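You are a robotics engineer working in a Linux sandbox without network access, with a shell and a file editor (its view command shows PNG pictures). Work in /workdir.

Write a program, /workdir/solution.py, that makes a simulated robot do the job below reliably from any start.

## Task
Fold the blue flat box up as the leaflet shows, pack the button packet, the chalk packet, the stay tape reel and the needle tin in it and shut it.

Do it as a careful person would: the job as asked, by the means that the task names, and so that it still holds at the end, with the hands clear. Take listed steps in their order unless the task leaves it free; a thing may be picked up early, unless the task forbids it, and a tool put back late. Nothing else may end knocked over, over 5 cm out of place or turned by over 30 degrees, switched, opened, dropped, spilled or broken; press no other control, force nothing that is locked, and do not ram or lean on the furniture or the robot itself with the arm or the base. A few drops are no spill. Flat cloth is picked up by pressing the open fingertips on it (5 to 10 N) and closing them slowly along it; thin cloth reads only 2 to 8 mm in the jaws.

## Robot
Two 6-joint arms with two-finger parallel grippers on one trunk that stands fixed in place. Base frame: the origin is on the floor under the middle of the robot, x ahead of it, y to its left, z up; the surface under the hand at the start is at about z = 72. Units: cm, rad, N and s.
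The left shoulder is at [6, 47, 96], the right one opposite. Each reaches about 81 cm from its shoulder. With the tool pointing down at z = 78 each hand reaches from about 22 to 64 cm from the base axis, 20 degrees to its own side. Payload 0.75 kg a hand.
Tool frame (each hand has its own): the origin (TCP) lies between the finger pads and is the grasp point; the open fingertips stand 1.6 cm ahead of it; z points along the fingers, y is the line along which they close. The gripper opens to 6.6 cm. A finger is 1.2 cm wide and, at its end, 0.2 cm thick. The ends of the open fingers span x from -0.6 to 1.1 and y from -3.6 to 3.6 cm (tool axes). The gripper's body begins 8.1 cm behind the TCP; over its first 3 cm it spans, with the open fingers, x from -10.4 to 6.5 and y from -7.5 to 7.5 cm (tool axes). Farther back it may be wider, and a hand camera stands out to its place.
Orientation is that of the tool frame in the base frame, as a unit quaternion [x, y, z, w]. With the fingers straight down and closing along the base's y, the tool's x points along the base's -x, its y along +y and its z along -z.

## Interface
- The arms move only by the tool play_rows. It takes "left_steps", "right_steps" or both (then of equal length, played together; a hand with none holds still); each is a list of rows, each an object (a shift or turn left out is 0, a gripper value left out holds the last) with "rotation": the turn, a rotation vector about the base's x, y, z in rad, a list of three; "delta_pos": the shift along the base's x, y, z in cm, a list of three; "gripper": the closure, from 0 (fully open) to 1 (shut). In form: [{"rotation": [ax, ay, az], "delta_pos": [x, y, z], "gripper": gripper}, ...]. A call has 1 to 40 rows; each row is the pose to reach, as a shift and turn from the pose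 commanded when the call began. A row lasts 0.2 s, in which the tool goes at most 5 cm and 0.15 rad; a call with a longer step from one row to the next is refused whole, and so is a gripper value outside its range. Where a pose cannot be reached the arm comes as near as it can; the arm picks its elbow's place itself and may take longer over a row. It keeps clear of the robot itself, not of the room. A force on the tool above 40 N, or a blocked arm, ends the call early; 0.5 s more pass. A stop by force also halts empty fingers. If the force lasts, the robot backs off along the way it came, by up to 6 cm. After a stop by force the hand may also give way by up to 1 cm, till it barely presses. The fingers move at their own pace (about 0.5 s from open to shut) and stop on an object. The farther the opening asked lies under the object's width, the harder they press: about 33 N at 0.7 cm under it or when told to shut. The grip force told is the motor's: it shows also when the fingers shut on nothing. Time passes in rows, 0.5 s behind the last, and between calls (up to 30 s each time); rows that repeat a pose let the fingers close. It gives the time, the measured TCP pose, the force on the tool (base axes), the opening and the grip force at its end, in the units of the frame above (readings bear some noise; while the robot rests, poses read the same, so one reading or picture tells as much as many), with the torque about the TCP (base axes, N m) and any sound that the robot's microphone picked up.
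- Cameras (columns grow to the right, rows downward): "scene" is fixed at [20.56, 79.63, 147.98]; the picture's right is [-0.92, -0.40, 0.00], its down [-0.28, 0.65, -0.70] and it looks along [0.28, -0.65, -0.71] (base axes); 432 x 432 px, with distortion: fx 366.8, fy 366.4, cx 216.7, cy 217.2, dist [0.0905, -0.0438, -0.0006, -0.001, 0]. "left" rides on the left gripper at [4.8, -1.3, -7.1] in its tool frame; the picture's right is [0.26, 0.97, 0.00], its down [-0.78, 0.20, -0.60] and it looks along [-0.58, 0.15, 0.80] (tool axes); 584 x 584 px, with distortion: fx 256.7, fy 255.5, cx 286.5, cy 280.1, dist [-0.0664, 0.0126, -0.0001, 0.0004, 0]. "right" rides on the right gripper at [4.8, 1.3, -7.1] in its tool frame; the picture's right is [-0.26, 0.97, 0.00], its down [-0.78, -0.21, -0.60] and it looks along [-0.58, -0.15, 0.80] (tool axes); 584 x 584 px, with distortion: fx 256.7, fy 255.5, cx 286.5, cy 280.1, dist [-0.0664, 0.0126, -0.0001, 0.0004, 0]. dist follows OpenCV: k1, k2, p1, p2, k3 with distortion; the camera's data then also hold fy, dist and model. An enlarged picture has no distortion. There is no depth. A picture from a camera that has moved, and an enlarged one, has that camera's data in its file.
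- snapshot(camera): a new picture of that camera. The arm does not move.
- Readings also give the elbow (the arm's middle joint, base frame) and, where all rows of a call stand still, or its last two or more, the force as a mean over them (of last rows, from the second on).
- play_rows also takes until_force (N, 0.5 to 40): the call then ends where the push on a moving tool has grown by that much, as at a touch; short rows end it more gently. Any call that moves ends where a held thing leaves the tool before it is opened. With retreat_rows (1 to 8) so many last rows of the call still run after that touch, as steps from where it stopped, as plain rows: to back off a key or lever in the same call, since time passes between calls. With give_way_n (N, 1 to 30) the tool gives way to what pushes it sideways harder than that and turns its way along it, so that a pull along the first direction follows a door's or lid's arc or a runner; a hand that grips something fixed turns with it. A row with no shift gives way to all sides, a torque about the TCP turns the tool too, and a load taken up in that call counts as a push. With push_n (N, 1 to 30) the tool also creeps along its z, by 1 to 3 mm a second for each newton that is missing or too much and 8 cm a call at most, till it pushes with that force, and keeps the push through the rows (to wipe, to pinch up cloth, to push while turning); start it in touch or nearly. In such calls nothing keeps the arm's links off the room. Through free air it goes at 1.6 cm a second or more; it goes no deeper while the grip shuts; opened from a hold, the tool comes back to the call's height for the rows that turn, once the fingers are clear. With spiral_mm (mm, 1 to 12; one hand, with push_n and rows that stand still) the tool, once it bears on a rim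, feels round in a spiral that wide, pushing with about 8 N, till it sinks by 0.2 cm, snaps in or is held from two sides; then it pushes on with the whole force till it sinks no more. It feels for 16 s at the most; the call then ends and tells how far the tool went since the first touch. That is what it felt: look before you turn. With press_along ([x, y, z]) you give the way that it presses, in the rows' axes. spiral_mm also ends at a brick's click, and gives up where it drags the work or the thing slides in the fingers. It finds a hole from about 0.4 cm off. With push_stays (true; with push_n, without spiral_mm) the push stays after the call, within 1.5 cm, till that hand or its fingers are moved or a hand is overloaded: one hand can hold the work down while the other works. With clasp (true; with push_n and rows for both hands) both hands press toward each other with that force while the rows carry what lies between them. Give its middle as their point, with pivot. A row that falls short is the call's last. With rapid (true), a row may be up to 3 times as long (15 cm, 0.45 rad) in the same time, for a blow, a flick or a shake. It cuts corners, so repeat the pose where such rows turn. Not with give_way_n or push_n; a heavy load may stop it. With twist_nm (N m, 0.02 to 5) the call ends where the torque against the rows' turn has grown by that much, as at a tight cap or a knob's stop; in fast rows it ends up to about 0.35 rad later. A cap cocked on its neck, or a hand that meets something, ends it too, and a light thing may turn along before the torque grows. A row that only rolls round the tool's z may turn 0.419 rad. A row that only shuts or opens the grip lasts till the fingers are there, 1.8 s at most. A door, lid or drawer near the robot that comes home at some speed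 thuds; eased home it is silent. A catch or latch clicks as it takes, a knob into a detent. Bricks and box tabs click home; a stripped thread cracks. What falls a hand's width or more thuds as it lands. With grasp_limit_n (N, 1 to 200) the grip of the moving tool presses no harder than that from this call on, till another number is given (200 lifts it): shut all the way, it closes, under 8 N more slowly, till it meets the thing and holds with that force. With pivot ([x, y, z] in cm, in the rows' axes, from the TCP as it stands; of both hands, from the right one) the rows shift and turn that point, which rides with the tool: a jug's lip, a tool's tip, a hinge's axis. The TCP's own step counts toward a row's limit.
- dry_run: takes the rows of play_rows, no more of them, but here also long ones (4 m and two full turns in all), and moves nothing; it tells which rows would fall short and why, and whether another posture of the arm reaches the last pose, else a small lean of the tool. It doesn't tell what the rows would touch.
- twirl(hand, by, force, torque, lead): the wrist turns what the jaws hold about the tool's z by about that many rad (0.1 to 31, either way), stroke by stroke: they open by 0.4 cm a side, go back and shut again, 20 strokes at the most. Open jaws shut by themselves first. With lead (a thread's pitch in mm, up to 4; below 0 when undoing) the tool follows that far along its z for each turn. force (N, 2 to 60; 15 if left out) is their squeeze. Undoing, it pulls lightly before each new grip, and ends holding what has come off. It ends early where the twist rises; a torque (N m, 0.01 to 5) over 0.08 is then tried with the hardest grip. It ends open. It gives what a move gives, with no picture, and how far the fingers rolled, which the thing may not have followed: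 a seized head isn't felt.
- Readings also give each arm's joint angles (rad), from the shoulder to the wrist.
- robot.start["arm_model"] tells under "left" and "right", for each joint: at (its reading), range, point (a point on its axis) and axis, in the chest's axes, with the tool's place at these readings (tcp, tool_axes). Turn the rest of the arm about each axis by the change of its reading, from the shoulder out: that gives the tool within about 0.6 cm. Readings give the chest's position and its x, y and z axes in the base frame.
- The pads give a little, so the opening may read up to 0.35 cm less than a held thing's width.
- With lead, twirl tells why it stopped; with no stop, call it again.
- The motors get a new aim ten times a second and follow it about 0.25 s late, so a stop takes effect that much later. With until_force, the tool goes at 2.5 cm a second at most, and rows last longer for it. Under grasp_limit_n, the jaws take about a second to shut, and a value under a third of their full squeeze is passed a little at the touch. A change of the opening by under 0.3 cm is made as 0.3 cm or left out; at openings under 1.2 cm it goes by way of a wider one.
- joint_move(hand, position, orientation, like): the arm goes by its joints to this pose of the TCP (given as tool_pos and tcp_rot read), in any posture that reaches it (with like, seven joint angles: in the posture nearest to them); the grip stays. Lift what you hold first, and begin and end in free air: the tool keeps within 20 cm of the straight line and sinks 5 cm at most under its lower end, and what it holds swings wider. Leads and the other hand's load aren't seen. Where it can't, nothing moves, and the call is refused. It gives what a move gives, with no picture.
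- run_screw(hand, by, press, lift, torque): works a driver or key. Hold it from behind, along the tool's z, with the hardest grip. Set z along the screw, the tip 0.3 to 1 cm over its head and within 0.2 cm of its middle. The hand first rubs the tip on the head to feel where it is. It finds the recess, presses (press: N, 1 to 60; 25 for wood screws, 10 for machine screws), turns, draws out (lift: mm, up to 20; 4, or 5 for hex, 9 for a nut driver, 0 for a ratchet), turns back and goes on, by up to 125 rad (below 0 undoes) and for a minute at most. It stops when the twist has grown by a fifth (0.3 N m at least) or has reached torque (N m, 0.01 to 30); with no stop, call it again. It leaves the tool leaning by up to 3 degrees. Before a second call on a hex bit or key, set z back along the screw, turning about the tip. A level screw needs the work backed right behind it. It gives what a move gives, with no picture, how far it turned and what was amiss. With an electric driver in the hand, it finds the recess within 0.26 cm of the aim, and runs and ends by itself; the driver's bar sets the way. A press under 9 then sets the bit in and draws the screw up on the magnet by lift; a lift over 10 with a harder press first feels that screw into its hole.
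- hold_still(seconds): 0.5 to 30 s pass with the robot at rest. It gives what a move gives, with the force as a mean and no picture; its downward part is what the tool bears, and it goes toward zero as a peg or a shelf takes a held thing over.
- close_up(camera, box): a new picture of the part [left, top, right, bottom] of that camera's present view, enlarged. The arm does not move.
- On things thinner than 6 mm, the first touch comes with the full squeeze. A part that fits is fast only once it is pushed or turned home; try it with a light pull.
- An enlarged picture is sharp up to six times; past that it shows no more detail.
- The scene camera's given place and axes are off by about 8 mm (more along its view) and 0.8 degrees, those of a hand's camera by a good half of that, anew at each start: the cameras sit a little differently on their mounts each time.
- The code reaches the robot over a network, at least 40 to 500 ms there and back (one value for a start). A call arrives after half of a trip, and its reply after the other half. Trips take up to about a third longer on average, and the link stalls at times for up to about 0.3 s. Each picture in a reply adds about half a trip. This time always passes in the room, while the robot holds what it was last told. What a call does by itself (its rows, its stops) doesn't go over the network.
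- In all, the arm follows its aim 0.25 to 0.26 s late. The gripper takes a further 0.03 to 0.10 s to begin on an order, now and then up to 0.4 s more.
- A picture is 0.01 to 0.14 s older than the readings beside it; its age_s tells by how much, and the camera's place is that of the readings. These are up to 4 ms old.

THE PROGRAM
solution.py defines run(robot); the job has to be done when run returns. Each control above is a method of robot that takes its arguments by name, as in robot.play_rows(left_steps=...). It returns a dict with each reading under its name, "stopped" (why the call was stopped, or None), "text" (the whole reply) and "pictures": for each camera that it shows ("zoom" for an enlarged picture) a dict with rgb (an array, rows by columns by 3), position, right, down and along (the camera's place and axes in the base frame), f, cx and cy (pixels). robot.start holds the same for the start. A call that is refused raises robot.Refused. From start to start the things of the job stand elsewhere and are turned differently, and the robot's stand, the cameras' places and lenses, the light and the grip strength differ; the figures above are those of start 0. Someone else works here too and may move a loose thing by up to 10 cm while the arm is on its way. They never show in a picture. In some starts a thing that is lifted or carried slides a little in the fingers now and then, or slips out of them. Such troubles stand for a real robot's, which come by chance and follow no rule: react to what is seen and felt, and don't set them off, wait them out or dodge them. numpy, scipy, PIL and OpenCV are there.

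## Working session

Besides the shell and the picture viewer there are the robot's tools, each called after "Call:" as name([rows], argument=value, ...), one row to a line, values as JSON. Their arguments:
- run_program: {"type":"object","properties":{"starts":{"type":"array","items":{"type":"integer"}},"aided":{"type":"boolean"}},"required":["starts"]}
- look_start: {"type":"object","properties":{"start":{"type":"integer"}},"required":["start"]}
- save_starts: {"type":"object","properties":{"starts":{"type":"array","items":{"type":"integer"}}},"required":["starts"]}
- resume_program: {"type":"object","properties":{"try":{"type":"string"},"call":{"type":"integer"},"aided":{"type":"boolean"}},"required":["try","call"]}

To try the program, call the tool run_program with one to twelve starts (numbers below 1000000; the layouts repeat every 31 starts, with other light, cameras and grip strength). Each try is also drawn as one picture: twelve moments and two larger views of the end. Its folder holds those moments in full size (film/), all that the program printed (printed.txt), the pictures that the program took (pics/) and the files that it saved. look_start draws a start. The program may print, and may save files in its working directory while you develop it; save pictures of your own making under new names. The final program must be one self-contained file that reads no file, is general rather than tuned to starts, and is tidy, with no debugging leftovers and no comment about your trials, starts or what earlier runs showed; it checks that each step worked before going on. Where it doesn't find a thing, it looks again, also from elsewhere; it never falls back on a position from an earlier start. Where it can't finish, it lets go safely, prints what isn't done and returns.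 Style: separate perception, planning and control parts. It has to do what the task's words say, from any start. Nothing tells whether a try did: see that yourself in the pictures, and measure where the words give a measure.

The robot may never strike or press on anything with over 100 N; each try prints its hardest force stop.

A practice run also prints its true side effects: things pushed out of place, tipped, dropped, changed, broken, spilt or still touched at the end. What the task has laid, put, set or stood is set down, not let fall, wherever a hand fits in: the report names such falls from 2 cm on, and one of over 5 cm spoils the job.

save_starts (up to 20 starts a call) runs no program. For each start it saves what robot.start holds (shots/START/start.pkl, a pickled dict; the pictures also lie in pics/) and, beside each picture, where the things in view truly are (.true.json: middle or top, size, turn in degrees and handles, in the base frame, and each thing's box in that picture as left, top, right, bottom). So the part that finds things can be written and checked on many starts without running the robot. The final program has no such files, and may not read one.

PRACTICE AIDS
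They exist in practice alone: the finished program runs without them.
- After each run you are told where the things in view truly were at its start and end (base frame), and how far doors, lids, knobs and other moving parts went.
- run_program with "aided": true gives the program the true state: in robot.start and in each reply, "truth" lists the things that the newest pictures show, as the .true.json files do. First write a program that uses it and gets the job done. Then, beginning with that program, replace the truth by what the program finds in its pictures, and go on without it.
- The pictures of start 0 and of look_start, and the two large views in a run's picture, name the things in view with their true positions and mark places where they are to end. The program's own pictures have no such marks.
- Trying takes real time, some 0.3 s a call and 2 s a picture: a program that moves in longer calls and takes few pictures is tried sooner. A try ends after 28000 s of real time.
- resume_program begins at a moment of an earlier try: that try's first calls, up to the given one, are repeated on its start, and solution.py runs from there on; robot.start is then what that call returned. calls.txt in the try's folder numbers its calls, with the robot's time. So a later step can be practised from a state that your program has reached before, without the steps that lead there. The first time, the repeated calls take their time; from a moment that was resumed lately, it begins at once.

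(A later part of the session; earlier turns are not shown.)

```bash
cd /workdir && cat src/d_vision.py src/e_tracker.py src/f_search.py
```

```text
# ---------------------------------------------------------------- perception: pictures and edges

def disc(radius):
    return cv2.getStructuringElement(cv2.MORPH_ELLIPSE, (2 * radius + 1, 2 * radius + 1))


def sample(image, pixels, outside=0.0):
    pixels = np.float32(np.clip(pixels, -1e4, 1e4))
    return cv2.remap(image, pixels[..., 0], pixels[..., 1], cv2.INTER_LINEAR, borderValue=outside)


class Picture:
    """A camera picture with its lens, and maps of what is card and what is robot."""

    def __init__(self, camera, data, joints=None):
        self.camera, self.joints, self.rgb = camera, joints, data["rgb"]
        self.pose = Pose(data["position"], axes_from(data["along"], data["down"]))
        self.focal = np.array([data["f"], data.get("fy", data["f"])])
        self.centre = np.array([data["cx"], data["cy"]])
        self.dist = np.array(data.get("dist", np.zeros(5)), float)
        self.size = np.array(self.rgb.shape[1::-1])
        self.smooth = cv2.GaussianBlur(np.float32(self.rgb), (0, 0), 0.8)
        red, green, blue = cv2.split(self.smooth)
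        self.blue = blue - (red + green) / 2
        self.card = np.float32((blue > 1.04 * green + 1) & (blue + 6 > 1.4 * (red + 6)))
        self.chroma = self.smooth.max(-1) - self.smooth.min(-1)
        self.hidden = self.fingers = np.zeros_like(self.blue)
        grey = np.uint8((self.smooth.max(-1) < 115) & (self.chroma < 0.14 * self.smooth.max(-1) + 6))
        self.hide(cv2.morphologyEx(grey, cv2.MORPH_OPEN, disc(5)), 3)

    def hide(self, mask, margin):
        self.hidden = np.maximum(self.hidden, cv2.dilate(mask, disc(margin)))

    def hide_fingers(self, mount, opening, margin):
        mask = np.zeros(self.blue.shape, np.uint8)
        for side in (-1, 1):
            corners = finger_corners(opening, side)
            edges = np.linspace(corners[:-4], corners[4:], 6).reshape(-1, 3)
            edges = edges[mount.inverse()(edges)[:, 2] > 1.0]
            outline = np.vstack([self.project(edges, mount), [self.centre + [400 * side, 400]]])
            cv2.fillConvexPoly(mask, cv2.convexHull(np.int32(outline)), 1)
        self.fingers = np.float32(mask)
        self.hide(mask, margin)

    def project(self, points, pose):
        """Pixels of points; far outside the picture for what is not ahead of the lens."""
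        local = pose.inverse()(points)
        flat = local[..., :2] / np.maximum(local[..., 2:], 1e-3)
        r2 = np.minimum((flat ** 2).sum(-1, keepdims=True), 4.0)
        return flat * (1 + self.dist[0] * r2 + self.dist[1] * r2 ** 2) * self.focal + self.centre

    def slopes(self, points, pose):
        """Pixel change per cm of the points' motion."""
        pixels = self.project(points, pose)
        return np.stack([self.project(points + 0.01 * e, pose) - pixels for e in np.eye(3)], -1) * 100

    def rays(self, pixels, pose):
        bent = (np.asarray(pixels, float) - self.centre) / self.focal
        flat = bent
        for _ in range(8):
            r2 = (flat ** 2).sum(-1, keepdims=True)
            flat = bent / (1 + self.dist[0] * r2 + self.dist[1] * r2 ** 2)
        return np.concatenate([flat, np.ones_like(r2)], -1) @ pose.R.T

    def in_view(self, pixels, margin=0):
        return ((pixels >= margin) & (pixels < self.size - 1 - margin)).all(-1)


def design_rim(spacing=0.45):
    """Points along all panel edges: panel, place, outward direction and the panel across a crease."""
    names, rim = list(PANELS), []
    for name, panel in PANELS.items():
        joined = [other for other in names if PANELS[other].parent == name or panel.parent == other]
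        holes = [anticlockwise(slot)[::-1] for slot in SLOTS] if name == "floor" else []
        for outline in [panel.outline] + holes:
            for a, b in zip(outline, np.roll(outline, -1, 0)):
                count = int(np.linalg.norm(b - a) / spacing)
                outward = unit([b[1] - a[1], a[0] - b[0]])
                for share in (np.arange(count) + 0.5) / max(count, 1):
                    point = a + share * (b - a)
                    if name == "inner wall" and outward[1] < -0.9 and TAB_SPAN[0] < abs(point[0]) < TAB_SPAN[1]:
                        continue
                    across = [other for other in joined
                              if inside_polygon((point + 0.05 * outward)[None], PANELS[other].outline)[0] > 0]
                    rim.append((names.index(name), [*point, 0], [*outward, 0], names.index((across + [name])[0])))
    return [np.array(column) for column in zip(*rim)]


RIM_PANEL, RIM_POINT, RIM_OUTWARD, RIM_ACROSS = design_rim()
RIM_MOVED_BY = np.array([[fold in lineage(name) for fold in FOLDS] for name in PANELS])[RIM_PANEL]


def visible_rim(carton, eye):
    """The rim points at which a blue face ends as seen from the eye: indices, places, outward steps, normals."""
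    placed = list(carton.placements().values())
    R, p = np.array([q.R for q in placed]), np.array([q.p for q in placed])
    facing = np.sign(((eye - p) * R[:, :, 2]).sum(1))
    normal = R[RIM_PANEL, :, 2] * facing[RIM_PANEL, None]
    points = np.einsum("nij,nj->ni", R[RIM_PANEL], RIM_POINT) + p[RIM_PANEL] + normal * CARD / 2
    outward = np.einsum("nij,nj->ni", R[RIM_PANEL], RIM_OUTWARD)
    sight = eye - points
    keep = (RIM_ACROSS == RIM_PANEL) | (facing[RIM_ACROSS] != facing[RIM_PANEL])
    keep &= (sight * normal).sum(1) > 0.12 * np.linalg.norm(sight, axis=1)
    for index, (panel, pose) in enumerate(zip(PANELS.values(), placed)):
        start, way = pose.inverse()(points), sight @ pose.R
        share = (facing[index] * CARD / 2 - start[:, 2]) / np.where(np.abs(way[:, 2]) < 1e-6, 1e-6, way[:, 2])
        hit = start[:, :2] + share[:, None] * way[:, :2]
        blocks = (share * np.linalg.norm(sight, axis=1) > 0.25) & (share < 1) & (RIM_PANEL != index)
        keep &= ~(blocks & (inside_polygon(hit, panel.outline) > -0.15))
    chosen = np.flatnonzero(keep)
    return chosen, points[chosen], outward[chosen], normal[chosen]


def find_edges(picture, pixels, normals, reach):
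    """How far along each normal the blue really ends (nan where no clear edge lies within reach)."""
    steps = np.arange(-reach - 3.0, reach + 3.5)
    line = pixels[:, None] + steps[None, :, None] * normals[:, None]
    blue, card, hidden = sample(picture.blue, line), sample(picture.card, line), sample(picture.hidden, line, 1.0)
    drop = blue[:, 1:-3] - blue[:, 3:-1]
    level = np.maximum(np.maximum(blue[:, :-4], blue[:, 1:-3]), 12.0)
    clear = (drop > 0.25 * level) & (np.maximum(card[:, :-4], card[:, 1:-3]) > 0.5)
    clear &= np.maximum(hidden[:, :-4], hidden[:, 4:]) < 0.1
    peak = clear[:, 1:-1] & (drop[:, 1:-1] >= drop[:, :-2]) & (drop[:, 1:-1] > drop[:, 2:])
    places = steps[3:-3]
    best = np.where(peak, np.abs(places), np.inf).argmin(1)
    rows = np.arange(len(pixels))
    before, top, after = drop[rows, best], drop[rows, best + 1], drop[rows, best + 2]
    fine = 0.5 * (before - after) / np.minimum(before - 2 * top + after, -1e-3)
    return np.where(peak[rows, best], places[best] + fine, np.nan)


def edge_evidence(picture, camera, carton, reach):
    """Rim points in open view: indices, places, pixel change per cm of their motion, pixel misses."""
    chosen, points, outward, faces = visible_rim(carton, camera.p)
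    pixels = picture.project(points, camera)
    seen = picture.in_view(pixels, 4) & (sample(picture.hidden, pixels[None], 1.0)[0] < 0.1)
    chosen, points, outward, faces, pixels = (a[seen] for a in (chosen, points, outward, faces, pixels))
    if len(chosen) == 0:
        return chosen, points, points, np.zeros(0)
    slopes = picture.slopes(points, camera)
    along = np.einsum("nij,nj->ni", slopes, np.cross(faces, outward))
    normals = along[:, ::-1] * [1, -1] / (np.linalg.norm(along, axis=1, keepdims=True) + 1e-9)
    normals *= np.sign((np.einsum("nij,nj->ni", slopes, outward) * normals).sum(1))[:, None]
    return chosen, points, np.einsum("ni,nij->nj", normals, slopes), find_edges(picture, pixels, normals, reach)


def find_fingertips(pictures, mount):
    """Tool points and pixels of the open fingers' foremost corners, from pictures with changing backdrops."""
    chroma = np.median([picture.chroma for picture in pictures], 0)
    found = []
    for side in (-1, 1):
        corners = finger_corners(FULL_OPENING, side)
        apex, low, back = pictures[0].project(corners[[0, 1, 7]], mount)
        ahead = unit(unit(apex - low) + unit(apex - back))
        left, top = np.int32(apex) - 45
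        window = chroma[top:top + 90, left:left + 90]
        grey = np.uint8(window < np.percentile(window, [5, 75]).mean())
        _, labels, stats, _ = cv2.connectedComponentsWithStats(grey)
        pixels = np.argwhere(labels == 1 + stats[1:, cv2.CC_STAT_AREA].argmax())[:, ::-1] + [left, top]
        foremost = pixels[np.argsort(pixels @ ahead)[-3:]].mean(0) + 1.2 * ahead
        if np.linalg.norm(foremost - apex) < 38:
            found.append((corners[0], foremost))
    return found


# ---------------------------------------------------------------- perception: calibration and tracking

BLOCK = {"left": slice(0, 12), "right": slice(12, 24), "scene": slice(24, 30)}
PLACE, ANGLES, UNKNOWNS = slice(30, 36), slice(36, 36 + len(FOLDS)), 36 + len(FOLDS)
HAND_SPREAD = [*np.radians([0.6, 0.6, 0.8, 2.0, 2.0, 3.0]), 0.45, 0.45, 0.45, *np.radians([0.4] * 3)]
SCENE_SPREAD = [1.0, 1.0, 1.0, *np.radians([0.8] * 3)]
SHAKE_SPREAD = np.array([0.05, 0.05, 0.05, *np.radians([0.1] * 3)])


class Tracker:
    """One joint estimate of the arms' joint offsets, the cameras' mounts and the carton's state."""

    def __init__(self, linkages, mounts):
        self.linkages, self.mounts = linkages, mounts
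        self.errors = np.zeros(30)
        self.carton = Carton.on_table(0, 0, 0)
        self.cov = np.diag(np.square([*HAND_SPREAD, *HAND_SPREAD, *SCENE_SPREAD, 3, 3, 0.1, 1e-3, 1e-3, 0.1,
                                      *[2e-3] * len(FOLDS)]))

    def offsets(self, hand):
        return self.errors[BLOCK[hand]][:6]

    def mount(self, hand):
        error = self.errors[BLOCK[hand]]
        return Pose(self.mounts[hand].p + error[6:9], turn(error[9:]) @ self.mounts[hand].R)

    def camera(self, picture):
        """Where the picture was really taken, and how that pose moves with the calibration."""
        error = self.errors[BLOCK[picture.camera]]
        if picture.camera == "scene":
            return Pose(picture.pose.p + error[:3], turn(error[3:]) @ picture.pose.R), np.eye(6)
        linkage = self.linkages[picture.camera]
        tool, points, axes = linkage.chain(picture.joints + error[:6])
        told = linkage.tool(picture.joints).inverse() @ picture.pose
        pose = tool @ Pose(told.p + error[6:9], turn(error[9:]) @ told.R)
        by_joints = np.vstack([np.cross(axes, pose.p - points).T, axes.T])
        return pose, np.hstack([by_joints, np.kron(np.eye(2), tool.R)])

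    def expect(self, carton, shift, yaw, folds):
        """Take the carton to be about like this, give or take cm, degrees and degrees for the named folds."""
        self.carton = carton
        spread = np.zeros(UNKNOWNS)
        spread[PLACE] = shift, shift, 0, 0, 0, np.radians(yaw)
        spread[ANGLES] = np.radians([folds.get(name, 0.0) for name in FOLDS])
        self.cov = self.cov + np.diag(spread ** 2)

    def doubt(self, name):
        return np.degrees(np.sqrt(np.diag(self.cov)[ANGLES][FOLDS.index(name)]))

    def apply(self, errors, carton, change):
        self.errors = errors + change[:30]
        pose = Pose(carton.pose.p + change[PLACE][:3], turn(change[PLACE][3:]) @ carton.pose.R)
        angles = {name: carton.angles[name] + step for name, step in zip(FOLDS, np.degrees(change[ANGLES]))}
        self.carton = Carton(pose, angles)

    def edge_rows(self, picture, shake, reach):
        """Linear equations from one picture: by the unknowns, by its own shake, and the misses."""
        camera, by_errors = self.camera(picture)
        camera = Pose(camera.p + shake[:3], turn(shake[3:]) @ camera.R)
        chosen, points, slopes, misses = edge_evidence(picture, camera, self.carton, reach)
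        found = np.isfinite(misses)
        chosen, points, slopes, misses = chosen[found], points[found], slopes[found], misses[found]
        by_camera = -np.hstack([slopes, np.cross(points - camera.p, slopes)])
        rows = np.zeros((len(misses), UNKNOWNS))
        rows[:, BLOCK[picture.camera]] = by_camera @ by_errors
        rows[:, PLACE] = np.hstack([slopes, np.cross(points - self.carton.pose.p, slopes)])
        placed = self.carton.placements()
        hinges = np.array([placed[name](PANELS[name].hinge) for name in FOLDS])
        axes = np.array([placed[name].R @ PANELS[name].axis for name in FOLDS])
        swing = np.cross(axes, points[:, None] - hinges)
        rows[:, ANGLES] = np.einsum("nfi,ni->nf", swing, slopes) * RIM_MOVED_BY[chosen]
        return rows, by_camera, misses

    def fit(self, pictures, reaches, guess=None):
        """Correct everything by the carton's edges, seeking them within ever fewer pixels."""
        errors, carton, prior = self.errors, self.carton, np.linalg.inv(self.cov)
        state = np.zeros(UNKNOWNS + 6 * len(pictures))
        if guess is not None:
            state[PLACE] = np.r_[guess.pose.p - carton.pose.p, rotvec_of(guess.pose.R @ carton.pose.R.T)]
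            state[ANGLES] = np.radians([guess.angles[name] - carton.angles[name] for name in FOLDS])
        stiffness = np.diag(np.r_[np.zeros(UNKNOWNS), np.tile(SHAKE_SPREAD ** -2, len(pictures))])
        stiffness[:UNKNOWNS, :UNKNOWNS] = prior
        for reach in reaches:
            self.apply(errors, carton, state)
            blocks, misses = [], []
            for index, picture in enumerate(pictures):
                own = slice(UNKNOWNS + 6 * index, UNKNOWNS + 6 * index + 6)
                rows, by_camera, miss = self.edge_rows(picture, state[own], reach)
                blocks.append(np.pad(rows, ((0, 0), (0, 6 * len(pictures)))))
                blocks[-1][:, own] = by_camera
                misses.append(miss)
            rows, misses, step = np.vstack(blocks), np.concatenate(misses), np.zeros(len(state))
            for _ in range(4):
                weights = 1 / (1 + ((misses - rows @ step) / (0.3 * reach)) ** 2) / (1.0 + 0.4 * reach) ** 2
                information = stiffness + rows.T @ (rows * weights[:, None])
                step = np.linalg.solve(information, rows.T @ (weights * misses) - stiffness @ state)
            state = state + step
        self.apply(errors, carton, state)
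        self.cov = np.linalg.inv(information)[:UNKNOWNS, :UNKNOWNS]

    def fit_fingertips(self, hand, pictures):
        """Correct a hand camera's mount by where it shows the fingertips."""
        for point, pixel in find_fingertips(pictures, self.mount(hand)):
            mount = self.mount(hand)
            slopes = pictures[0].slopes(point[None], mount)[0]
            rows = np.zeros((2, UNKNOWNS))
            rows[:, BLOCK[hand]][:, 6:] = -np.hstack([slopes, np.cross(point - mount.p, slopes)])
            gain = self.cov @ rows.T @ np.linalg.inv(rows @ self.cov @ rows.T + 1.2 ** 2 * np.eye(2))
            self.apply(self.errors, self.carton, gain @ (pixel - pictures[0].project(point, mount)))
            self.cov = self.cov - gain @ rows @ self.cov

    def agreement(self, pictures, carton=None, fold=None):
        """How many rim points (of those that a fold moves) lie on an edge, and how many should show."""
        hits = total = 0
        for picture in pictures:
            chosen, _, _, misses = edge_evidence(picture, self.camera(picture)[0], carton or self.carton, 3)
            counted = RIM_MOVED_BY[chosen, FOLDS.index(fold)] if fold else np.ones(len(chosen), bool)
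            hits, total = hits + (np.abs(misses[counted]) < 2.5).sum(), total + counted.sum()
        return hits, total


# ---------------------------------------------------------------- perception: finding the carton

CELL = 0.5
GRID_X, GRID_Y = np.meshgrid(np.arange(-10, 100, CELL), np.arange(-70, 90, CELL))
GRID_ORIGIN = np.array([GRID_X[0, 0], GRID_Y[0, 0]])


def seen_from_above(picture, camera, image, height=TABLE_Z, outside=0.0):
    """A map of the picture laid out on the level grid at this height."""
    points = np.stack([GRID_X, GRID_Y, np.full_like(GRID_X, height)], -1)
    pixels = picture.project(points, camera)
    sight = points - camera.p
    pixels[sight @ camera.R[:, 2] < 0.45 * np.linalg.norm(sight, axis=-1)] = -9
    return sample(image, pixels, outside)


def blank_guesses(tracker, pictures):
    """The two likeliest poses of the flat blank, end for end; none if too little of it shows."""
    votes = np.zeros(GRID_X.shape, np.float32)
    for picture in pictures:
        vote = (2 * picture.card - 1) * (1 - picture.hidden)
        votes += seen_from_above(picture, tracker.camera(picture)[0], vote) / len(pictures)
    half, matches = int(32 / CELL), []
    padded = np.pad(votes, half)
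    for yaw in np.arange(-180, 180, 4.0):
        shape = np.zeros((2 * half + 1, 2 * half + 1), np.float32)
        for corners in Carton.on_table(0, 0, yaw).corners().values():
            cv2.fillConvexPoly(shape, np.int32((corners[:, :2] / CELL + half) * 16), 1.0, shift=4)
        _, score, _, cell = cv2.minMaxLoc(cv2.matchTemplate(padded, shape, cv2.TM_CCORR))
        matches.append((score / shape.sum(), yaw, np.array(cell) * CELL + GRID_ORIGIN))
    best = max(matches, key=lambda match: match[0])
    other = max((m for m in matches if abs(wrap_deg(m[1] - best[1])) > 120), key=lambda match: match[0])
    return [Carton.on_table(*place, yaw) for _, yaw, place in (best, other)] if best[0] > 0.15 else []


class Silhouettes:
    """Scores how well a carton's outline covers the blue in some pictures."""

    SHRINK = 3

    def __init__(self, tracker, pictures):
        self.views = [(picture, tracker.camera(picture)[0], cv2.resize(
            (2 * picture.card - 1) * (1 - picture.hidden), None, fx=1 / self.SHRINK, fy=1 / self.SHRINK,
            interpolation=cv2.INTER_AREA)) for picture in pictures]

    def score(self, carton):
        outlines = [np.linspace(c, np.roll(c, -1, 0), 3, endpoint=False, axis=1).reshape(-1, 3)
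                    for c in carton.corners().values()]
        points, cuts = np.vstack(outlines), np.cumsum([len(outline) for outline in outlines])[:-1]
        total = 0.0
        for picture, camera, votes in self.views:
            pixels = np.clip((picture.project(points, camera) + 0.5) / self.SHRINK - 0.5, -1e3, 1e3)
            shape = np.zeros(votes.shape, np.uint8)
            for outline in np.split(np.int32(pixels * 16), cuts):
                cv2.fillPoly(shape, [outline], 1, shift=4)
            total += votes[shape > 0].sum()
        return total

    def climb(self, carton, folds, steps=(4.0, 2.0, 1.0, 0.5, 0.25)):
        """The best cover near this carton, by shifting it, turning it and bending the named folds."""
        def varied(base, kind, amount):
            if kind in FOLDS:
                return base.changed({kind: base.angles[kind] + 6 * amount})
            shift, yaw = {"x": (EX, 0), "y": (EY, 0), "yaw": (0 * EX, 3)}[kind]
            return base.changed(pose=Pose(base.pose.p + amount * shift, turn_deg(EZ, yaw * amount) @ base.pose.R))

        best = self.score(carton)
        for step in steps:
            for _ in range(8):
                before = best
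                for kind in ["x", "y", "yaw"] + (list(folds) if step <= 2.0 else []):
                    for trial in (varied(carton, kind, step), varied(carton, kind, -step)):
                        score = self.score(trial)
                        if score > best + 3:
                            best, carton = score, trial
                            break
                if best == before:
                    break
        return carton


def scan_fold(tracker, pictures, carton, name, span):
    """The carton with one fold set to where its edges show best."""
    def merit(angle):
        hits, total = tracker.agreement(pictures, carton.changed({name: angle}), name)
        return (hits - 0.35 * total) - 4 * ((angle - tracker.carton.angles[name]) / span) ** 2

    angles = tracker.carton.angles[name] + np.arange(-span, span + 1, 3.0)
    return carton.changed({name: max(angles[(angles > -25) & (angles < 185)], key=merit)})


def follow_carton(tracker, pictures):
    """Bring the tracker up to date with new pictures; gives the share of the rim that it then finds."""
    loose = [name for name in FOLDS if tracker.doubt(name) > 4]
    guess = Silhouettes(tracker, pictures).climb(tracker.carton, loose)
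    trial = copy.copy(tracker)
    trial.fit(pictures, (10, 7, 5, 3), guess)
    guess = trial.carton
    for name in loose:
        guess = scan_fold(tracker, pictures, guess, name, min(3 * tracker.doubt(name), 75))
    tracker.fit(pictures, (6, 5, 4, 3, 3), guess)
    hits, total = tracker.agreement(pictures)
    return hits / max(total, 60)
```

```bash
cd /workdir && cat src/h_reach.py src/k_arm.py src/m_bench.py
```

```text
# ---------------------------------------------------------------- planning: what an arm can do, and where

PLATFORM_FRONT, PLATFORM_TOP = 17.5, 84.0
HAND_POINTS = np.array([[x, y, z] for x in (-3, 3) for y in (-7.5, 7.5) for z in (-8.1, -11)]
                       + [[-10.4, y, z] for y in (-2.3, 2.3) for z in (-8.1, -12)] + [[6.5, 0, -7]]
                       + [[x, y, -20] for x in (-4, 4) for y in (-4, 4)])


def stacked(poses):
    return np.array([pose.p for pose in poses]), np.array([pose.R for pose in poses])


def tool_at(tip, z, y):
    """The tool pose with the middle between the fingertips at this point."""
    R = axes_from(z, y)
    return Pose(tip - R @ [TIP_X, 0, TIP_Z], R)


class Room:
    """What the hands and the carton have to keep clear of."""

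    def __init__(self):
        self.far = 62.0

    def clearance(self, p, R):
        """For tool poses, the least room left round the hand's body, in cm."""
        points = p[..., None, :] + np.einsum("...ij,nj->...ni", R, HAND_POINTS)
        x, z = points[..., 0], points[..., 2]
        gaps = [z - TABLE_Z + 1.5, np.maximum(x - PLATFORM_FRONT, z - PLATFORM_TOP),
                self.far - x + 0.25 * (z - TABLE_Z)]
        return np.min(gaps, (0, -1))


def path_merit(linkage, room, p, R):
    """For paths (second last axis of p): the joints along the better wrist posture, and an ease from 1 down.

    Below 0 the path is out of reach, runs into a joint's limit or the room, or spins the wrist too fast.
    """
    first = linkage.solve(p[..., 0, :], R[..., 0, :, :])[0]
    clear = room.clearance(p, R).min(-1) / 3.0
    options = []
    for start in (first, linkage.flipped(first)):
        q, spare = linkage.track(p, R, start)
        jerk = np.abs(np.diff(q, axis=-2, prepend=q[..., :1, :])).max((-1, -2))
        terms = [clear, (spare.min(-1) - 1.0) / 7.0, (linkage.slack(q).min(-1) - 0.08) / 0.4, (0.75 - jerk) / 0.5]
        options.append((q, np.minimum(np.min(terms, 0), 1.0) - 0.03 * np.abs(q[..., 3]).mean(-1)))
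    (q0, ease0), (q1, ease1) = options
    return np.where((ease0 >= ease1)[..., None, None], q0, q1), np.maximum(ease0, ease1)


def view_poses(mount, target, distance, slopes):
    """Tool poses from which the hand camera has the target just above the fingertips."""
    sight_in_tool = unit(mount.R @ [0, -0.22, 1])
    poses = []
    for slope in slopes:
        for bearing in np.arange(0, 360, 45 if slope < 80 else 120):
            sight = -np.array([cosd(slope) * cosd(bearing), cosd(slope) * sind(bearing), sind(slope)])
            for roll in np.arange(0, 360, 45):
                R = axes_from(sight, [cosd(roll), sind(roll), 0]) @ axes_from(sight_in_tool, EY).T
                if R[2, 2] < -0.55:
                    poses.append(Pose(target - distance * sight - R @ mount.p, R))
    return poses


def reachable_views(linkage, room, poses, floor):
    """Those of the poses that are easy to reach and keep the fingers above this height, with their joints."""
    p, R = stacked(poses)
    q, ease = path_merit(linkage, room, p[:, None], R[:, None])
    good = np.flatnonzero((ease > 0.3) & (p[:, 2] > floor) & (np.abs(q[:, 0, 3]) < 1.9))
    return [poses[i] for i in good], q[good, 0]


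def calibration_postures(linkage, room, mount, target, start, count):
    """Postures that show the target and differ from each other as much as may be, in a handy order."""
    _, options = reachable_views(linkage, room, view_poses(mount, target, 28, (50, 70)), TABLE_Z + 12)
    options = options[np.abs(options[:, 5]) < 2.4]
    chosen, weights = [start], np.array([2, 2, 2, 1, 2, 0.7])
    for _ in range(min(count, len(options))):
        gaps = np.min([np.linalg.norm((options - q) * weights, axis=1) for q in chosen], 0)
        chosen.append(options[gaps.argmax()])
    return sorted(chosen[1:], key=lambda q: q[3] + 0.3 * q[5])


def telling_view(tracker, room, hand, template, start, folds, floor, taken=()):
    """The posture from which the hand camera tells most about these folds and the carton's place."""
    carton, mount = tracker.carton, tracker.mount(hand)
    corners = carton.corners()
    target = np.mean([corners[name].mean(0) for name in ["floor", *folds]], 0)
    poses, options = reachable_views(tracker.linkages[hand], room, view_poses(mount, target, 27, (52, 68)), floor)
    if not poses:
        return None
    nearby = np.argsort(np.abs(options - start).sum(1))[:24]
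    placed, merits = carton.placements(), []
    for index in nearby:
        camera = poses[index] @ mount
        chosen, points, _, _ = visible_rim(carton, camera.p)
        pixels = template.project(points, camera)
        seen = template.in_view(pixels, 10) & (sample(template.fingers, pixels[None], 1.0)[0] < 0.1)
        merit = np.log(seen.sum() + 5.0) - 0.12 * np.abs(options[index] - start).sum()
        for name in folds:
            swing = np.cross(placed[name].R @ PANELS[name].axis, points - placed[name](PANELS[name].hinge))
            motion = np.linalg.norm(template.project(points + 0.02 * swing, camera) - pixels, axis=1)
            merit += 0.5 * np.log((motion ** 2)[seen & RIM_MOVED_BY[chosen, FOLDS.index(name)]].sum() + 1) / len(folds)
        merits.append(merit - sum(3 * np.exp(-np.linalg.norm(camera.p - eye) / 12) for eye in taken))
    return options[nearby[np.argmax(merits)]]


# ---------------------------------------------------------------- control: the arms

class Trouble(Exception):
    """A step did not work out."""


class Body:
    """The link to the robot, with its latest readings."""

    def __init__(self, robot):
        self.robot, self.readings = robot, dict(robot.start)

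    def call(self, control, **arguments):
        try:
            reply = getattr(self.robot, control)(**arguments)
        except self.robot.Refused as refusal:
            raise Trouble(f"{control} was refused: {refusal}") from None
        self.readings.update(reply)
        return reply

    def joints(self, hand):
        return np.array(self.readings[hand + "_joint angles"])[JOINTS]

    def read_pose(self, hand):
        return Pose(self.readings[hand + "_tool_pos"],
                    Rotation.from_quat(self.readings[hand + "_tcp_rot"]).as_matrix())

    def picture(self, camera, data):
        return Picture(camera, data, None if camera == "scene" else self.joints(camera))


class Arm:
    """One arm, driven in true poses: the tracker's joint offsets are taken out of every command."""

    def __init__(self, body, tracker, hand):
        self.body, self.tracker, self.hand = body, tracker, hand
        self.linkage = tracker.linkages[hand]

    @property
    def joints(self):
        return self.body.joints(self.hand) + self.tracker.offsets(self.hand)

    @property
    def pose(self):
        as_read = self.linkage.tool(self.body.joints(self.hand))
        return self.linkage.tool(self.joints) @ as_read.inverse() @ self.body.read_pose(self.hand)

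    @property
    def opening(self):
        return self.body.readings[self.hand + "_grip_width"]

    @property
    def force(self):
        return np.array(self.body.readings[self.hand + "_wrist_force"])

    def play(self, poses, openings=None, **options):
        """Pass through the poses, one to a row, starting from where the tool is; False if stopped early."""
        joints, _ = self.linkage.track(np.array([pose.p for pose in poses]), np.array([pose.R for pose in poses]),
                                       self.joints)
        anchor = last = self.body.read_pose(self.hand)
        aims = []
        for q, opening in zip(joints, np.broadcast_to(np.nan if openings is None else openings, len(poses))):
            aim = self.linkage.tool(q - self.tracker.offsets(self.hand))
            aims += [(pose, opening) for pose in densified([last, aim], ROW_SHIFT, ROW_TURN)]
            last = aim
        for first in range(0, len(aims), 40):
            rows = []
            for aim, opening in aims[first:first + 40]:
                rows.append({"delta_pos": (aim.p - anchor.p).tolist(),
                             "rotation": rotvec_of(aim.R @ anchor.R.T).tolist()})
                if np.isfinite(opening):
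                    rows[-1]["gripper"] = float(np.clip(1 - opening / FULL_OPENING, 0, 1))
            if self.body.call("play_rows", **{self.hand + "_steps": rows}, **options)["stopped"]:
                return False
            anchor = aim
        return True

    def glide(self, *poses, step=2.0, opening=None, rest=1, **options):
        """Go straight from pose to pose, at most step cm to a row."""
        path = densified([self.pose, *poses], step)
        return self.play(path + path[-1:] * rest, opening, **options)

    def settle(self, pose, within=0.12, tries=4):
        """Take out what the soft joints leave of a move."""
        for _ in range(tries):
            if pose_gap(self.pose, pose) < within:
                break
            self.glide(pose)

    def loaded(self, force):
        """The pose to command so that the tool, held where it is, pushes with this much more force."""
        tool, points, axes = self.linkage.chain(self.joints)
        torques = np.cross(axes, tool.p - points) @ np.asarray(force) / 100
        return self.linkage.tool(self.joints + torques / JOINT_STIFFNESS) @ tool.inverse() @ self.pose

    def press(self, force, within=2.5):
        """Bear down on what the tool touches till it pushes back with this force; False if it does not."""
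        for _ in range(6):
            missing = force - self.force
            if np.linalg.norm(missing) < within:
                return True
            self.play([self.loaded(-0.8 * missing) if self.force[2] > 7 else self.pose.shifted(-0.25 * EZ)] * 2)
        return False

    def grip(self, opening, **options):
        return self.play([self.pose], opening, **options)

    def swing(self, joints):
        """Go through free air to a posture."""
        as_read = joints - self.tracker.offsets(self.hand)
        pose = self.linkage.tool(as_read)
        reply = self.body.call("joint_move", hand=self.hand, position=pose.p.tolist(),
                               orientation=Rotation.from_matrix(pose.R).as_quat().tolist(),
                               like=np.insert(as_read, 2, 0.0).tolist())
        return not reply["stopped"]

    def snapshot(self):
        picture = self.body.picture(self.hand, self.body.call("snapshot", camera=self.hand)["pictures"][self.hand])
        picture.hide_fingers(self.tracker.mount(self.hand), self.opening, 6)
        return picture


# ---------------------------------------------------------------- control: looking and getting about

class Bench:
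    """The two arms at the table, with all that is known of it."""

    def __init__(self, robot):
        self.body = body = Body(robot)
        self.first = {name: body.picture(name, data) for name, data in robot.start["pictures"].items()}
        hands = ("left", "right")
        chest = np.array(robot.start["chest position"])
        self.tracker = Tracker({hand: Linkage(robot.start["arm_model"][hand], chest) for hand in hands},
                               {hand: body.read_pose(hand).inverse() @ self.first[hand].pose for hand in hands})
        self.arms = {hand: Arm(body, self.tracker, hand) for hand in hands}
        self.left, self.right = self.arms.values()
        self.room = Room()
        for hand in hands:
            self.first[hand].hide_fingers(self.tracker.mount(hand), FULL_OPENING, 20)

    @property
    def carton(self):
        return self.tracker.carton

    def ceiling(self):
        """The height at which the fingers pass over everything on the table."""
        return max(TABLE_Z + 9, max(corners[:, 2].max() for corners in self.carton.corners().values()) + 4.5)

    def swing_is_clear(self, arm, start, end):
        poses = [arm.linkage.tool(q) for q in np.linspace(start, end, 14)[1:-1]]
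        p, R = stacked(poses)
        lowest = (p[:, None] + np.einsum("nij,mj->nmi", R, HAND_POINTS))[..., 2].min()
        floor = min(self.ceiling(), arm.linkage.tool(start).p[2], arm.linkage.tool(end).p[2]) - 1.0
        return self.room.clearance(p, R).min() > 1 and min(p[:, 2].min(), lowest + 2) > floor

    def travel(self, arm, joints):
        """Take the hand through free air to a posture, higher up if the straight swing is not clear."""
        start = arm.joints
        route = [joints]
        for rise in (0.2, 0.4, 0.6):
            if all(self.swing_is_clear(arm, a, b) for a, b in zip([start] + route, route)):
                break
            route = [(start + joints) / 2 - [0, rise, 0, 0, 0, 0], joints]
        for posture in route:
            if not arm.swing(posture):
                raise Trouble("the arm met something on its way")

    def scene_picture(self):
        """An enlarged picture of the carton from the fixed camera."""
        whole = self.first["scene"]
        pixels = whole.project(np.vstack(list(self.carton.corners().values())), self.tracker.camera(whole)[0])
        size = min(np.ptp(pixels, axis=0).max() + 30, whole.size.min() - 1)
        corner = np.clip((pixels.min(0) + pixels.max(0) - size) / 2, 0, whole.size - 1 - size)
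        reply = self.body.call("close_up", camera="scene", box=[int(v) for v in (*corner, *(corner + size))])
        return self.body.picture("scene", reply["pictures"]["zoom"])

    def calibrate(self, arm, count):
        """Learn an arm's errors from pictures of the carton out of several postures."""
        target = self.carton.pose([0, 3, 0])
        pictures = []
        for posture in calibration_postures(arm.linkage, self.room, self.tracker.mount(arm.hand), target,
                                            arm.joints, count):
            self.travel(arm, posture)
            pictures.append(arm.snapshot())
        self.tracker.fit_fingertips(arm.hand, pictures)
        for picture in pictures:
            picture.hide_fingers(self.tracker.mount(arm.hand), FULL_OPENING, 6)
        return pictures

    def find_blank(self):
        guesses = blank_guesses(self.tracker, [self.first["scene"], self.first["left"]])
        self.tracker.carton = guesses[0]
        pictures = self.calibrate(self.left, 7) + [self.scene_picture()]
        self.tracker.fit(pictures, (40, 40, 30, 30, 20, 20, 14, 10, 7, 5, 3, 3))
        self.tracker.expect(self.carton, 0.02, 0.1, {})
        return self.tracker.agreement(pictures)

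    def look(self, arm=None):
        """Bring the carton's state up to date; gives the share of its rim that was found."""
        arm = arm or self.left
        loose = [name for name in FOLDS if self.tracker.doubt(name) > 4]
        posture = telling_view(self.tracker, self.room, arm.hand, self.first[arm.hand], arm.joints, loose,
                               self.ceiling())
        self.travel(arm, posture)
        return follow_carton(self.tracker, [arm.snapshot()])
```

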